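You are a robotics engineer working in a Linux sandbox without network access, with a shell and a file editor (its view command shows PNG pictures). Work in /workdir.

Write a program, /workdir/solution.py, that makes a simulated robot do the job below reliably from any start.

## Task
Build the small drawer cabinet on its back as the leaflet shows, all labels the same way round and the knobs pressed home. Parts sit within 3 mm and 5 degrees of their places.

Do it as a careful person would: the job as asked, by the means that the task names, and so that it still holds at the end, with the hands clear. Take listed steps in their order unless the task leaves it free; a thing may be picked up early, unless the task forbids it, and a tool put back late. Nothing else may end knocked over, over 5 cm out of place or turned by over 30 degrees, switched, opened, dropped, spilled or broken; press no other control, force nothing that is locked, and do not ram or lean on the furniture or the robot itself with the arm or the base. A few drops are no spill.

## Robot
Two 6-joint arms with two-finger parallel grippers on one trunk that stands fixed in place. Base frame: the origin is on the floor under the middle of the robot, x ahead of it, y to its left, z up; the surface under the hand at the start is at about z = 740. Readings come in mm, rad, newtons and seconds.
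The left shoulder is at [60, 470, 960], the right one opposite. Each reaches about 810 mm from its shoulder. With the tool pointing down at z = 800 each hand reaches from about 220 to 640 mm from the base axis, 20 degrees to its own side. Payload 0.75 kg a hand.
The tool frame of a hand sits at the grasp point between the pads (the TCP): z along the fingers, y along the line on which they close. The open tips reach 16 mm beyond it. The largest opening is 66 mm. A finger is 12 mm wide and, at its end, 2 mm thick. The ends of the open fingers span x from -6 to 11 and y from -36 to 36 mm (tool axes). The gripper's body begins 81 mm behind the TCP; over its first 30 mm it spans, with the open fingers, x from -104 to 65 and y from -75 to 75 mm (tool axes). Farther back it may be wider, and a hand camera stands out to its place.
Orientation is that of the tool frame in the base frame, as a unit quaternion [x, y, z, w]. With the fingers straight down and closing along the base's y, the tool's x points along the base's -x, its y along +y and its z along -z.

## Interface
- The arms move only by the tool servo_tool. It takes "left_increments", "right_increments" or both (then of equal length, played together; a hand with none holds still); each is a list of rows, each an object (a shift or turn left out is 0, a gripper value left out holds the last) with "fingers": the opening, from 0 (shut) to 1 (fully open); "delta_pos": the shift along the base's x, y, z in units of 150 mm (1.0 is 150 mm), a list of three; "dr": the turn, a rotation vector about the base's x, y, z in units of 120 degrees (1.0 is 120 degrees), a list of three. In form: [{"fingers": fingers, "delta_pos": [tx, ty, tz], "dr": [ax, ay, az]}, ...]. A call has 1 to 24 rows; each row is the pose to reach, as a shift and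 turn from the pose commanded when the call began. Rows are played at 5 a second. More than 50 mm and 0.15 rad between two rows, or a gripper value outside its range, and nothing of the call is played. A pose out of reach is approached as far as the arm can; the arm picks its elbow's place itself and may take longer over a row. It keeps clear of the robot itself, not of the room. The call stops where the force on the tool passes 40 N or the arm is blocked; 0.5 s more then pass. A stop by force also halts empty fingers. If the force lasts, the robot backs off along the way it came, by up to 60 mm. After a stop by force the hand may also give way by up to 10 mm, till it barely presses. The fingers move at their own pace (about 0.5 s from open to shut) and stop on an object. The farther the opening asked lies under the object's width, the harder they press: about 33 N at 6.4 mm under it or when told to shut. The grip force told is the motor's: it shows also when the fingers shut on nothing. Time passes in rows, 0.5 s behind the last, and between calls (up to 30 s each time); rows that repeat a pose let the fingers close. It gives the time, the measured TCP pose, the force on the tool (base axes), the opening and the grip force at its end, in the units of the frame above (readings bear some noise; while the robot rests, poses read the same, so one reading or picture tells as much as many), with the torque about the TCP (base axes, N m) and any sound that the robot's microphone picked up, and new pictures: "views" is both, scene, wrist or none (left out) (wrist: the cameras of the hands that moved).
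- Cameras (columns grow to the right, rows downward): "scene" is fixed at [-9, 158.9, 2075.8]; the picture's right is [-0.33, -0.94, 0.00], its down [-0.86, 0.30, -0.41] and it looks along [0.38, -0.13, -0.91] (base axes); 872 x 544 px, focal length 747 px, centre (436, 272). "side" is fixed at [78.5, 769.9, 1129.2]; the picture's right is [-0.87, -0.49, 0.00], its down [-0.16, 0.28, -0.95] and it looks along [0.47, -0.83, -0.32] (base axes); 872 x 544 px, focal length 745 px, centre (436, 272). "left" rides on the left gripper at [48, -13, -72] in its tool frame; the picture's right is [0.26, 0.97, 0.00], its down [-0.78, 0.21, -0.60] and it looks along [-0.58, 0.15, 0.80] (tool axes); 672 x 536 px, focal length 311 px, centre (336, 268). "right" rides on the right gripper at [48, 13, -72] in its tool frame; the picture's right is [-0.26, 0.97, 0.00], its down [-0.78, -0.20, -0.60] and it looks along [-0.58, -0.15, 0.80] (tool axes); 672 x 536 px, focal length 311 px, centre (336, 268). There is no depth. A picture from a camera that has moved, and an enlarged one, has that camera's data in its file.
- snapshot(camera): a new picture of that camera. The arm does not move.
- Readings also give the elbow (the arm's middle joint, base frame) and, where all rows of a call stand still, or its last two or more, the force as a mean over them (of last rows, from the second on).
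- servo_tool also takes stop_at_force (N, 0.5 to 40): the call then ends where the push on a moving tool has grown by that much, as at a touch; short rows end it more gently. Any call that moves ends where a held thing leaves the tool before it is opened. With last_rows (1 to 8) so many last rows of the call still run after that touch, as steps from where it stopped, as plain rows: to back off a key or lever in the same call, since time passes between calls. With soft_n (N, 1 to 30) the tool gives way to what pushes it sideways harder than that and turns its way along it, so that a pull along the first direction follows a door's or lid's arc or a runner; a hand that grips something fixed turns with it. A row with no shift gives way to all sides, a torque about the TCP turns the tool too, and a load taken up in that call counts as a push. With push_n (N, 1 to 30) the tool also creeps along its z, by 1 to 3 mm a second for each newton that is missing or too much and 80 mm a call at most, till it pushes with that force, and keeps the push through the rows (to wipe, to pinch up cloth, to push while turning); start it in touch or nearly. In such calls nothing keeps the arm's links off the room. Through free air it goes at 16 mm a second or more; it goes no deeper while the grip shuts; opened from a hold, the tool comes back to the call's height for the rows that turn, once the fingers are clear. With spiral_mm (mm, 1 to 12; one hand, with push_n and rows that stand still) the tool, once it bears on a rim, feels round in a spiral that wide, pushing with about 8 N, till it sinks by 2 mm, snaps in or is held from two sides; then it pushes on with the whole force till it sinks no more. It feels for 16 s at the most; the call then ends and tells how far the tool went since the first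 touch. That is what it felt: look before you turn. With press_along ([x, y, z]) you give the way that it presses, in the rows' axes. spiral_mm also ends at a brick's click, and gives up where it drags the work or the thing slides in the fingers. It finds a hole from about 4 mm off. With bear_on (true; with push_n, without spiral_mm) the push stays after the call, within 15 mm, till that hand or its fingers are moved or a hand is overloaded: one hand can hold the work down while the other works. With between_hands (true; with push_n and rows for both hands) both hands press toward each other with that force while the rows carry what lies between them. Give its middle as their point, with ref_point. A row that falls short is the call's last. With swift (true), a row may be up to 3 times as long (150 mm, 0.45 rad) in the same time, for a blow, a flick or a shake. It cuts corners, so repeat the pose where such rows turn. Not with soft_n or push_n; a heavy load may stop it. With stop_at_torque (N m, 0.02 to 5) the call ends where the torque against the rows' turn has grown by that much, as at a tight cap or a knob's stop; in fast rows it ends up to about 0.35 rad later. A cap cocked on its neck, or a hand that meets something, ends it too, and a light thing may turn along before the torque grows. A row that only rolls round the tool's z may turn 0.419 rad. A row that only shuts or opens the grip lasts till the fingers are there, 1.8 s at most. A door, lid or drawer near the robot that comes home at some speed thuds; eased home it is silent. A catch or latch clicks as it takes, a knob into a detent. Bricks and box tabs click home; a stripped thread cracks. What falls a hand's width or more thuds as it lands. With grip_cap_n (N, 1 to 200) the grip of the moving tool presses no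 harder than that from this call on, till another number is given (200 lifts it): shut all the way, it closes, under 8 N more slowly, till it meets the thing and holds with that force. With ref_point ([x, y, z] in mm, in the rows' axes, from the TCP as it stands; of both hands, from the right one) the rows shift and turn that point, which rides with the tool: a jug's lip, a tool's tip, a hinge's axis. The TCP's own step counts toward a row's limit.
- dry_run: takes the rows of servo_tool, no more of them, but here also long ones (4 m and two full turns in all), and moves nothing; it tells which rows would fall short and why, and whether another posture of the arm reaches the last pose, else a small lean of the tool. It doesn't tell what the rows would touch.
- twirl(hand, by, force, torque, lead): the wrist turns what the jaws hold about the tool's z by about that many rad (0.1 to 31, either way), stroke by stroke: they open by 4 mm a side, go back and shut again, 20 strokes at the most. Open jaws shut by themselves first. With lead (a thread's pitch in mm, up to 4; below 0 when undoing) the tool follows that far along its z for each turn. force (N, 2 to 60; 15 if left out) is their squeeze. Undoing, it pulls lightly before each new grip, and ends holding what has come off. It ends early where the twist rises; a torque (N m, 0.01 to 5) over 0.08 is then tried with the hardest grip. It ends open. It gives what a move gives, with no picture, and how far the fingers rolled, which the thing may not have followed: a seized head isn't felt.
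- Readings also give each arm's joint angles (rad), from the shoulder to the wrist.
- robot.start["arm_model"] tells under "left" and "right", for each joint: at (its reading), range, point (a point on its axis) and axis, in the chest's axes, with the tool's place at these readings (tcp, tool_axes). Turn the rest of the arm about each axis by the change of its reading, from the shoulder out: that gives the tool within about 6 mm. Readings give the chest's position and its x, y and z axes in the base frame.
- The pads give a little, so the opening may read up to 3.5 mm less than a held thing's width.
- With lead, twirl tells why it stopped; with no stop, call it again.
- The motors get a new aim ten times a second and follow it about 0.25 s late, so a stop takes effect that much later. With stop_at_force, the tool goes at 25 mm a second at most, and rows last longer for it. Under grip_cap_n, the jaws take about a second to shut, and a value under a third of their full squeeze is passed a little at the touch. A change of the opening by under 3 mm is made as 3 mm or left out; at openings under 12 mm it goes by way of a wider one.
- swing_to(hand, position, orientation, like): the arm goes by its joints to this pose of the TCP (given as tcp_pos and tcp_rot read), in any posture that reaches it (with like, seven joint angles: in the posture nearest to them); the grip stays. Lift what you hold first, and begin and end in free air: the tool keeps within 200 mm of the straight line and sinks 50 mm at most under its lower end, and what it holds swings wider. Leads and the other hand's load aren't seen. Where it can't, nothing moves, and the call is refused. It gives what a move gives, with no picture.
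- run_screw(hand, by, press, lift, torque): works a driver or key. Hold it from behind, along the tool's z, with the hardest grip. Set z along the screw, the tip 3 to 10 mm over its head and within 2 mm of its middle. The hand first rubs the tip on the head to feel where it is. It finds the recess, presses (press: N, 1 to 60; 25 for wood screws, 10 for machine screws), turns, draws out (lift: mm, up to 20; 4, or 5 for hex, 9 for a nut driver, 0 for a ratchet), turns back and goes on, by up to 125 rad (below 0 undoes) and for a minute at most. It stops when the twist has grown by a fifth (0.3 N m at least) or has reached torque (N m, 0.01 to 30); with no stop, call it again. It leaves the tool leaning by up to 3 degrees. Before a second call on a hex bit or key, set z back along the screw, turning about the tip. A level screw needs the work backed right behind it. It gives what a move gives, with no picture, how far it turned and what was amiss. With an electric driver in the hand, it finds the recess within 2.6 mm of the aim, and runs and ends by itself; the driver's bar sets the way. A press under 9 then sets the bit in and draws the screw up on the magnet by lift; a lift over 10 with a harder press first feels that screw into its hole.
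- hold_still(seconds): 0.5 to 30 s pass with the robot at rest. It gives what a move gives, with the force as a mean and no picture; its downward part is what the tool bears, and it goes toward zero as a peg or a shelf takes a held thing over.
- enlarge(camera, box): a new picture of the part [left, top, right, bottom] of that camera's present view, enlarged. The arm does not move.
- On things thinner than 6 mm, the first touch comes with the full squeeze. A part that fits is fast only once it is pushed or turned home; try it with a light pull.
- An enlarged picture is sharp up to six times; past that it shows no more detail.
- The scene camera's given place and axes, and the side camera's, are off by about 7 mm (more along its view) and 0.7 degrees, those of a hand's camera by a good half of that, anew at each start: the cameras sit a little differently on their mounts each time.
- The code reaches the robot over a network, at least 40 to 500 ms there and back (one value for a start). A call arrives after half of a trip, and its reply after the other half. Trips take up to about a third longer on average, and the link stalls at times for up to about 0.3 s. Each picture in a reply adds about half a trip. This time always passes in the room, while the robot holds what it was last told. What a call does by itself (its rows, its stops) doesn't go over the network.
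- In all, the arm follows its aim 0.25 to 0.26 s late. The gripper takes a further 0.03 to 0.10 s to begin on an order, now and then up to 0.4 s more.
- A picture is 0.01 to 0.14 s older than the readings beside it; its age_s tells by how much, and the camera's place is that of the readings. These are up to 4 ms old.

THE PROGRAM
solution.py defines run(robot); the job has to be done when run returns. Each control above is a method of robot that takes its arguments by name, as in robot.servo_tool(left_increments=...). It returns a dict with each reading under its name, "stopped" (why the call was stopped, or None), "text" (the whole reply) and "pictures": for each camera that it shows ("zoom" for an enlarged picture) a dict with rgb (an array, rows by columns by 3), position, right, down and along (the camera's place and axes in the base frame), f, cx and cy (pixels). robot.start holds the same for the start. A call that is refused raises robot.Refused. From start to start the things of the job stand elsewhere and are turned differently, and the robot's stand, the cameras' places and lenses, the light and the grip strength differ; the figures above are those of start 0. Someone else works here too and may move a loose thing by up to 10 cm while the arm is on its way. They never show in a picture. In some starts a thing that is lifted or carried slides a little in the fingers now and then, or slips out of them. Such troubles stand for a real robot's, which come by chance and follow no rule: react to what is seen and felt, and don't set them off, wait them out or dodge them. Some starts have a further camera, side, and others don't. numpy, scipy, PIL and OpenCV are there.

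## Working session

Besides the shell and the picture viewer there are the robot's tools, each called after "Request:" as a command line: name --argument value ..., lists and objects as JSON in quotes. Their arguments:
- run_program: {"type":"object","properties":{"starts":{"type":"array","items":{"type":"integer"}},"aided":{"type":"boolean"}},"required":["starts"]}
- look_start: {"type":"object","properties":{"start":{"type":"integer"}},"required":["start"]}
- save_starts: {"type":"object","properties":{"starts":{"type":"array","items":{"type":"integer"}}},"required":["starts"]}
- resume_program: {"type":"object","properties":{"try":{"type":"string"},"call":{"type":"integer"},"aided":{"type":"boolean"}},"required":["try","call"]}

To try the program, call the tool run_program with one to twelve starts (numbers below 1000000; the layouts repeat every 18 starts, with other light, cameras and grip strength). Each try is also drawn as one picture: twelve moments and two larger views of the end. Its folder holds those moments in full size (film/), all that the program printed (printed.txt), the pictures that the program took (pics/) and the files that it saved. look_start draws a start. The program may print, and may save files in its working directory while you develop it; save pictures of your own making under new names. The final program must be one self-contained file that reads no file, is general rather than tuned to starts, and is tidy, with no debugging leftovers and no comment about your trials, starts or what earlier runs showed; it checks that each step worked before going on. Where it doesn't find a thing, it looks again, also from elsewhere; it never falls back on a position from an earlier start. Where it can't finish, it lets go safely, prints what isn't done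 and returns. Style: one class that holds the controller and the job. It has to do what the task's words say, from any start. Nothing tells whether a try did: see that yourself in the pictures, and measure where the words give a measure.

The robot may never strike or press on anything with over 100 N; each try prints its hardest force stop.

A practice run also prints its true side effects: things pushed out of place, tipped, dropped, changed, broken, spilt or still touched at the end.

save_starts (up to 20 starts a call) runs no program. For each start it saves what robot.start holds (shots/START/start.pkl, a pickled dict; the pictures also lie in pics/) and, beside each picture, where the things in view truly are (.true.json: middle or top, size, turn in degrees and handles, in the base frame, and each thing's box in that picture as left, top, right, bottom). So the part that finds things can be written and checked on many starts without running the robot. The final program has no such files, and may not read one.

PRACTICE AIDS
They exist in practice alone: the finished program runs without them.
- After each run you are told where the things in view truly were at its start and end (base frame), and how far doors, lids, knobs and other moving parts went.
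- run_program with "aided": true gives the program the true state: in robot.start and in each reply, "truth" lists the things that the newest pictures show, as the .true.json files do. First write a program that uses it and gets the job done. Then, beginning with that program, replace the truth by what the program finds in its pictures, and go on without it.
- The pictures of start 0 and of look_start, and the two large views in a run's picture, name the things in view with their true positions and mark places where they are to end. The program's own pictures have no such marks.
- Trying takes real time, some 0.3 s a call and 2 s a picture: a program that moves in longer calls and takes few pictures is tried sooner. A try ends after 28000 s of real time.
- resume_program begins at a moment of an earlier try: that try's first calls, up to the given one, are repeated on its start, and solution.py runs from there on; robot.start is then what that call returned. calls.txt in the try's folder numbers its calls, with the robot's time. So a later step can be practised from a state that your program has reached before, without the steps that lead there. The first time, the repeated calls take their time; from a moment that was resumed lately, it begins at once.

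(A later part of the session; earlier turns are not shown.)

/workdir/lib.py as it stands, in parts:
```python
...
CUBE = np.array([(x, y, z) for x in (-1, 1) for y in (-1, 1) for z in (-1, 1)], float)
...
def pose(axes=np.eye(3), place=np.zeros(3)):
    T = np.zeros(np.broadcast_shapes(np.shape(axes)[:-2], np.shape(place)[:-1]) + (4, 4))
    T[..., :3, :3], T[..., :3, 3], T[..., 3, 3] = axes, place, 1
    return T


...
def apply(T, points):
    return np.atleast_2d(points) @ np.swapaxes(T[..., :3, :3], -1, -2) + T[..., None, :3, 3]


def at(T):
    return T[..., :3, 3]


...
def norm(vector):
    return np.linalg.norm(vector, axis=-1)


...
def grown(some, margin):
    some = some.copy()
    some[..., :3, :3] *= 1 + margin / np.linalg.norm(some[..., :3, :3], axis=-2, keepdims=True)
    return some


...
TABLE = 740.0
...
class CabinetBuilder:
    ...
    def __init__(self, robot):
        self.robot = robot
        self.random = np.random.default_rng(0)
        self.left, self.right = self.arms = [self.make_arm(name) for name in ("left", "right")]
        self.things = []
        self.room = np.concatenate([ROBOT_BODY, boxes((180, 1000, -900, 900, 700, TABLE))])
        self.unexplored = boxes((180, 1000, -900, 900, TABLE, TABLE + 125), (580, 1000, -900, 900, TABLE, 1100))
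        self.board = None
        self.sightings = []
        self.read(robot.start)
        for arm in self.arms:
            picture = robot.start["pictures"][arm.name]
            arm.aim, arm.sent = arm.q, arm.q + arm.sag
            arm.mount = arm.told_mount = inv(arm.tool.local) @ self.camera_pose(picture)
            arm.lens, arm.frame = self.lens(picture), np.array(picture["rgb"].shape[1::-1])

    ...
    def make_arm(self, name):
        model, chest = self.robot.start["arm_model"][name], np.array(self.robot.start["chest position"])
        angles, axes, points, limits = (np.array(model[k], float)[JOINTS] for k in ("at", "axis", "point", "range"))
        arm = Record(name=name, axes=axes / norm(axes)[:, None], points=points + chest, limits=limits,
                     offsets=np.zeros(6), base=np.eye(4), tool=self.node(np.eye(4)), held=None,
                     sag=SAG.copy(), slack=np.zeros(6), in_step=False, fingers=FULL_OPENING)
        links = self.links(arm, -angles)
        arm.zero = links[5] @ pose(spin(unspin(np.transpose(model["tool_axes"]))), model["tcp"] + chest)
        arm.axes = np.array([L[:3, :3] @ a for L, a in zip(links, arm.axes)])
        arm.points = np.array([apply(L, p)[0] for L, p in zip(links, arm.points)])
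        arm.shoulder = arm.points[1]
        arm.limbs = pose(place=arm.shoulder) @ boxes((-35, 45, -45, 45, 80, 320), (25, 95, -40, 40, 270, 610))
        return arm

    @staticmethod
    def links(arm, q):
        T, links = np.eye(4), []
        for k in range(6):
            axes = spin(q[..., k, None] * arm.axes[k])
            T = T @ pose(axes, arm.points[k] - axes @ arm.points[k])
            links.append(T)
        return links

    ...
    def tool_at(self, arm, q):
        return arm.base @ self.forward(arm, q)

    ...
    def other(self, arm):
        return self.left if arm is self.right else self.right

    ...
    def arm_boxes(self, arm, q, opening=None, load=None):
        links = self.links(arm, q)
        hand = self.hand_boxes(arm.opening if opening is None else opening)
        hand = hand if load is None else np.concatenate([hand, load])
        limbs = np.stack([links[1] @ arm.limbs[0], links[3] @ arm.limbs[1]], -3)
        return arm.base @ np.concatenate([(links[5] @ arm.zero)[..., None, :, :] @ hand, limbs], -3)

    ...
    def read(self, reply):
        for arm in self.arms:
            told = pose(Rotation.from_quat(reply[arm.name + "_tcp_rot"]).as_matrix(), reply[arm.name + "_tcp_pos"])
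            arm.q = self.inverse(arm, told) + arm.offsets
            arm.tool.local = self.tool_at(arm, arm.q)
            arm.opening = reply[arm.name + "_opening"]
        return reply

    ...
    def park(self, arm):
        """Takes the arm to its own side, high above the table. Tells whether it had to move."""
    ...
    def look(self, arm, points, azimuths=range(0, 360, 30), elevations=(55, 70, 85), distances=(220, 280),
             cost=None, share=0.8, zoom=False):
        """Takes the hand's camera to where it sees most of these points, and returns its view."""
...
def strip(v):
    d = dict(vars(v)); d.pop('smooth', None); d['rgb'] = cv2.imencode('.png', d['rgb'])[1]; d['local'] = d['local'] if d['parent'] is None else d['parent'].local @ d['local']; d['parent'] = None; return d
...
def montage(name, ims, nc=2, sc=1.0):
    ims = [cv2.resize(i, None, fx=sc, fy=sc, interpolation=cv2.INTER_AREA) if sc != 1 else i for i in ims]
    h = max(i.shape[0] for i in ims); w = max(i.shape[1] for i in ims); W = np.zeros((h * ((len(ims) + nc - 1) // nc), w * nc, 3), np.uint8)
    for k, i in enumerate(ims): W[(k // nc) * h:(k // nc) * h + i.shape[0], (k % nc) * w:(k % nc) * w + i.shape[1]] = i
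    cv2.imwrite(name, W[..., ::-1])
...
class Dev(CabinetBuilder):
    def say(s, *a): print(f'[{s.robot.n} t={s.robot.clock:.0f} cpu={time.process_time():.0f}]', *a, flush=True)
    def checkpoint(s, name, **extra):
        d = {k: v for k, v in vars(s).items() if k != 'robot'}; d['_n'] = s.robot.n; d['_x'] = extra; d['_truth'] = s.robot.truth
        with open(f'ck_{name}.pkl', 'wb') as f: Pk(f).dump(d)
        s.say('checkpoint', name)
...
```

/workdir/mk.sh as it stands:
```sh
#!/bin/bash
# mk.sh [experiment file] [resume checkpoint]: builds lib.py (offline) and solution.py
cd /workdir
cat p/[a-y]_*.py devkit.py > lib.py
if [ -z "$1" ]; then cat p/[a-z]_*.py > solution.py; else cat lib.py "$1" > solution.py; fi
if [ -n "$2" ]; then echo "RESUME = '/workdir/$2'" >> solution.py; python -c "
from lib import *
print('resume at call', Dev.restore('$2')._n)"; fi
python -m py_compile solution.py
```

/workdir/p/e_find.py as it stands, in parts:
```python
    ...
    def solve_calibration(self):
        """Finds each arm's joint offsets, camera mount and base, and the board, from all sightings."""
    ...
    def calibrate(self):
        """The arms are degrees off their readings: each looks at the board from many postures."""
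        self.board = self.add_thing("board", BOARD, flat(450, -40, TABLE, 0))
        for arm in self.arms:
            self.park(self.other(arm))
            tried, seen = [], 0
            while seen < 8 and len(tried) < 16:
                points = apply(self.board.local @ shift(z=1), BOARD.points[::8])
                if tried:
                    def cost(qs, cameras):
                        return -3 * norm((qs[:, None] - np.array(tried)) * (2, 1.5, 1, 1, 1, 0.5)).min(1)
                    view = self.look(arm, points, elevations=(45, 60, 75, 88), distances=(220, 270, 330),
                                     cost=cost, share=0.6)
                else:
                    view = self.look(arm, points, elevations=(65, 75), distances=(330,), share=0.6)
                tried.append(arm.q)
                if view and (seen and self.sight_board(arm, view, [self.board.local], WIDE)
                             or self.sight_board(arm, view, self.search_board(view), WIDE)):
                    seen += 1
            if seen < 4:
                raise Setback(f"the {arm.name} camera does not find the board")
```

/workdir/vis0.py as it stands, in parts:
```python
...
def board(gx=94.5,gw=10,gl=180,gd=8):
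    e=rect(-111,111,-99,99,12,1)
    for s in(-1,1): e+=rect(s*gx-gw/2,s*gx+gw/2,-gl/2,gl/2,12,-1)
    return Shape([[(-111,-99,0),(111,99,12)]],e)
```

Request:
run_program --starts '[0]' --aided true

```text
start 0: the program ran to its end; ended at 135 s after 45 calls; force stops 0; side effects: none; picture: runs/014_start0/film.png
truly, at the start (base frame, mm): grooved back board middle [500.0, -9.0, 746.0], turned -81.0 degrees; housed side panel middle [470.0, 347.0, 796.0], turned 0.0 degrees; housed side panel middle [470.0, 203.0, 796.0], turned 0.0 degrees; slotted panel middle [470.0, 239.0, 792.0], turned 0.0 degrees; short upright middle [470.0, 311.0, 792.0], turned 0.0 degrees; plain panel middle [470.0, 383.0, 792.0], turned 0.0 degrees; plain panel middle [470.0, 275.0, 792.0], turned 0.0 degrees; plain panel middle [470.0, 167.0, 792.0], turned 0.0 degrees; red drawer box middle [551.0, -303.0, 796.0], turned -1.0 degrees; yellow drawer box middle [431.0, -216.0, 796.0], turned 179.0 degrees; green drawer box middle [429.0, -301.0, 796.0], turned -1.0 degrees; blue drawer box middle [553.0, -218.0, 796.0], turned -1.0 degrees; wide drawer box middle [540.0, -413.0, 796.0], turned 173.0 degrees; wooden knob middle [328.0, -68.0, 748.0], turned 19.0 degrees; wooden knob middle [338.0, -250.0, 758.0], turned 89.0 degrees; wooden knob middle [337.0, -300.0, 758.0], turned 89.0 degrees
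truly, at the end (base frame, mm): grooved back board middle [500.0, -9.0, 746.0], turned -81.0 degrees; housed side panel middle [470.0, 347.0, 796.0], turned 0.0 degrees; housed side panel middle [470.0, 203.0, 796.0], turned 0.0 degrees; slotted panel middle [470.0, 239.0, 792.0], turned 0.0 degrees; short upright middle [470.0, 311.0, 792.0], turned 0.0 degrees; plain panel middle [470.0, 383.0, 792.0], turned 0.0 degrees; plain panel middle [470.0, 275.0, 792.0], turned 0.0 degrees; plain panel middle [470.0, 167.0, 792.0], turned 0.0 degrees; red drawer box middle [551.0, -303.0, 796.0], turned -1.0 degrees; yellow drawer box middle [431.0, -216.0, 796.0], turned 179.0 degrees; green drawer box middle [429.0, -301.0, 796.0], turned -1.0 degrees; blue drawer box middle [553.0, -218.0, 796.0], turned -1.0 degrees; wide drawer box middle [540.0, -413.0, 796.0], turned 173.0 degrees; wooden knob middle [328.0, -68.0, 748.0], turned 19.0 degrees; wooden knob middle [338.0, -250.0, 758.0], turned 89.0 degrees; wooden knob middle [337.0, -300.0, 758.0], turned 89.0 degrees
19 t=50 cpu=2] left True 1 1.0 346 q [ 1.19  0.35  1.7  -0.79  0.68  2.55] off [ -0.    -3.66   5.52   0.98  -5.65 -17.74] [499.22  -9.04 740.  ]
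[21 t=54 cpu=2] left True 1 1.0 376 q [0.86 0.19 1.87 0.09 0.46 0.8 ] off [  0.    -4.06   5.83   0.96  -5.87 -17.8 ] [499.29  -9.04 740.  ]
[23 t=60 cpu=2] left True 1 1.0 381 q [ 1.22  0.38  1.67 -0.83  0.93 -0.22] off [  0.    -2.84   5.18   0.91  -5.57 -17.79] [499.27  -8.85 740.  ]
[26 t=69 cpu=3] right True 4 0.5 312 q [0.54 0.29 1.7  0.74 0.71 1.42] off [-24.48   9.64  -2.82  48.67  -5.83   9.35] [498.65  -9.35 740.  ]
[30 t=84 cpu=3] right True 1 1.0 347 q [ 1.26  0.86  0.71 -0.73  1.48 -2.52] off [-18.14  -3.97  -1.55  48.49   2.53  18.21] [499.24  -8.86 740.  ]
[33 t=96 cpu=3] right True 1 1.0 383 q [ 1.31  0.85  0.84 -0.74  1.37  2.79] off [-17.09  -8.59   2.    48.84   2.5   20.45] [498.05  -9.56 740.  ]
[36 t=108 cpu=3] right True 1 0.96 351 q [ 0.81  0.11  1.92 -0.23  0.35 -2.51] off [-16.87  -7.56   2.15  48.74   1.39  20.22] [498.36  -9.27 740.  ]
[38 t=112 cpu=4] right True 1 1.0 373 q [ 1.27  0.29  1.93 -1.22  0.87 -0.49] off [-16.37  -2.91  -1.36  47.13   0.21  19.29] [499.5   -8.21 740.  ]
[40 t=117 cpu=4] right True 1 1.0 312 q [ 0.92  0.53  1.08 -0.15  1.37 -0.01] off [-16.    -2.44  -1.86  47.2    0.27  19.54] [499.63  -8.07 740.  ]
[42 t=123 cpu=4] right True 1 1.0 392 q [ 1.05  0.33  1.56 -0.4   0.75  2.51] off [-15.94  -2.    -2.44  46.98   0.27  19.6 ] [499.67  -8.03 740.  ]
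[45 t=134 cpu=4] right True 1 1.0 327 q [ 0.79  0.52  1.07 -0.05  1.15 -2.57] off [-16.1   -1.15  -2.97  46.66   0.13  19.  ] [499.94  -7.81 740.  ]
prior [-0.05 -0.1   0.18  0.03 -0.19 -0.6   1.55 -0.69 -1.37 -0.36  0.52  0.28 -0.01  0.42  0.02  1.11 -0.96  0.   -0.54 -0.04 -0.1   1.56  0.    0.63  1.82  0.41  2.17 -0.72  0.57  0.31  0.01 -0.42  0.09
  1.58  1.28 -0.04]
[[-1.34 -0.15  0.61  0.21 -0.61  0.04]
 [ 0.23  0.41 -0.7  -0.89  0.34  0.65]
 [ 3.3   0.69 -0.54 -0.6  -0.83  0.29]
 [-0.5   0.25  0.05  1.03  0.86 -0.15]
 [-0.86  0.15 -1.37 -0.73 -0.04  0.07]
 [-0.85 -0.37  2.05  0.48  0.13 -0.25]
 [-0.77  0.27  0.68  0.95  0.26  0.01]
 [ 0.79 -0.83 -0.73 -0.38 -0.24 -0.74]
 [ 0.46 -0.26  0.49 -0.25 -0.08  0.67]
 [ 1.64  2.12 -0.32  0.46 -0.57 -0.42]
 [ 0.8  -0.74 -1.09 -0.32 -0.43 -0.8 ]
 [-0.35 -0.1  -0.64  0.03  0.53  0.42]
 [-0.11 -0.37  1.02  0.77  0.5   0.34]
 [-0.45 -0.59  0.25 -0.28 -0.43 -0.68]
 [-1.3   0.17  0.36 -0.24  0.09  0.66]
 [-1.07 -0.53 -0.36 -0.04  0.18 -0.29]]
[45 t=134 cpu=5] checkpoint cal
```

View /workdir/runs/014_start0/cal.png

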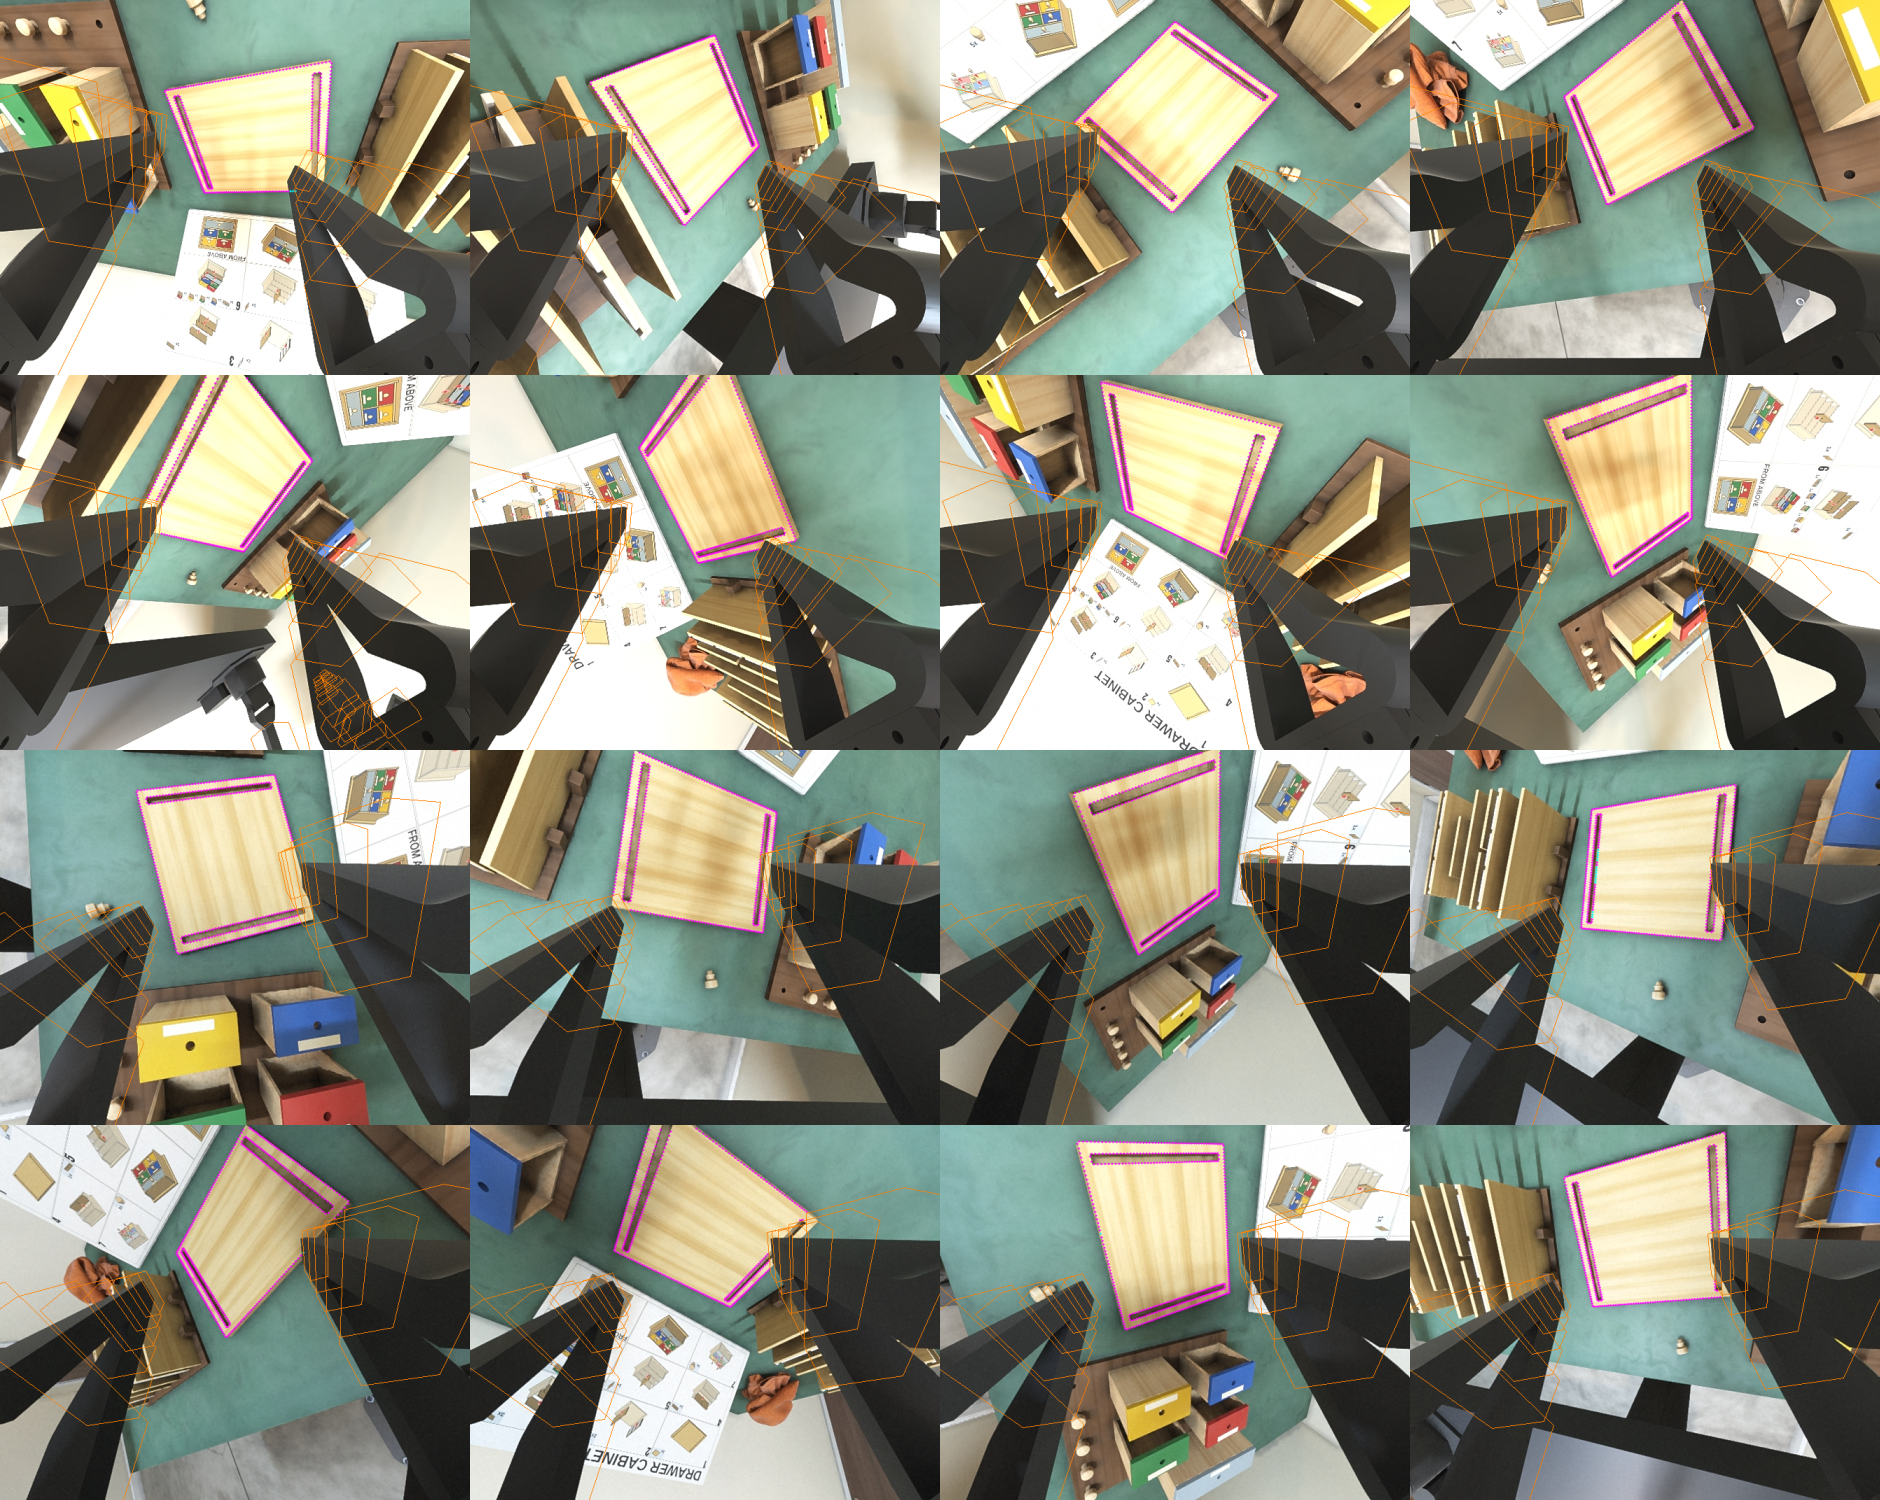

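```bash
cd /workdir
python - <<'EOF'
s=open('p/c_arm.py').read()
a=s.index("        links = self.links(arm, -angles)"); b=s.index("        arm.shoulder = arm.points[1]")
s=s[:a]+'''        links = self.links(arm, -angles)
        # With all angles at zero the arm stands straight up, every axis along one of the base's.
        arm.zero = links[5] @ pose(np.transpose(model["tool_axes"]), model["tcp"] + chest)
        arm.axes = np.round([L[:3, :3] @ a for L, a in zip(links, arm.axes)])
        arm.points = np.array([apply(L, p)[0] for L, p in zip(links, arm.points)])
        arm.points[:, 1], arm.points[3:, 0] = arm.points[0, 1], arm.points[2, 0]
        arm.zero = pose(np.round(arm.zero[:3, :3]), (*arm.points[5, :2], arm.zero[2, 3]))
'''+s[b:]
s=s.replace("        self.sightings = []\n","        self.sightings, self.album = [], []\n")
open('p/c_arm.py','w').write(s)
s=open('p/e_find.py').read()
s=s.replace('''                    seen += 1
''','''                    seen += 1
                    self.album.append((arm, view))
''')
s+='''    # ------------------------------------------------------------------------ finding things

    def look_round(self, arm, spots):
        """Views of these patches of the table, each from a direction not used for it yet."""
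        views = []
        self.park(self.other(arm))
        for x, y in spots:
            centre = np.array([x, y, TABLE + 50])
            used = [at(v.local) - centre for v in views[-2:]] or [Z]
            used = np.array(used) / norm(used)[:, None]

            def cost(qs, cameras):
                ways = (at(cameras) - centre) / norm(at(cameras) - centre)[:, None]
                return 0.5 * abs(qs - arm.q).sum(1) + 8 * np.maximum((ways @ used.T).max(1), 0.85) - 2 * ways[:, 2]
            view = self.look(arm, centre + CUBE[::2] * (90, 90, 0), elevations=(50, 62, 75, 88),
                             distances=(260, 310), cost=cost, share=0.7)
            views += [view] if view else []
        return views

'''
open('p/e_find.py','w').write(s)
EOF
cat > x/survey.py <<'EOF'
def experiment(d):
    d.calibrate()
    V=[]
    for arm,v in d.album:
        old=v.local; v.local=d.tool_at(arm,v.told+arm.offsets)@arm.mount
        q=v.told+arm.offsets; v.screens=grown(np.concatenate([np.delete(d.arm_boxes(arm,q),-4,0),v.screens[len(v.screens)//2:]]),0.5)
        V.append(v)
    d.album=[]
    r=d.solve_calibration(); d.say('cal',len(d.sightings),abs(r).max(),at(d.board.local))
    R=d.look_round(d.right,[(340,-120),(350,-300),(480,-420),(500,-290),(640,-320),(570,-180)])
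    L=d.look_round(d.left,[(470,230)]*3)
    d.checkpoint('survey',cal=[strip(v) for v in V],right=[strip(v) for v in R],left=[strip(v) for v in L])
    montage('survey.png',[v.rgb for v in R+L],3,0.8)
EOF
./mk.sh x/survey.py
```

```text
(no output)
```

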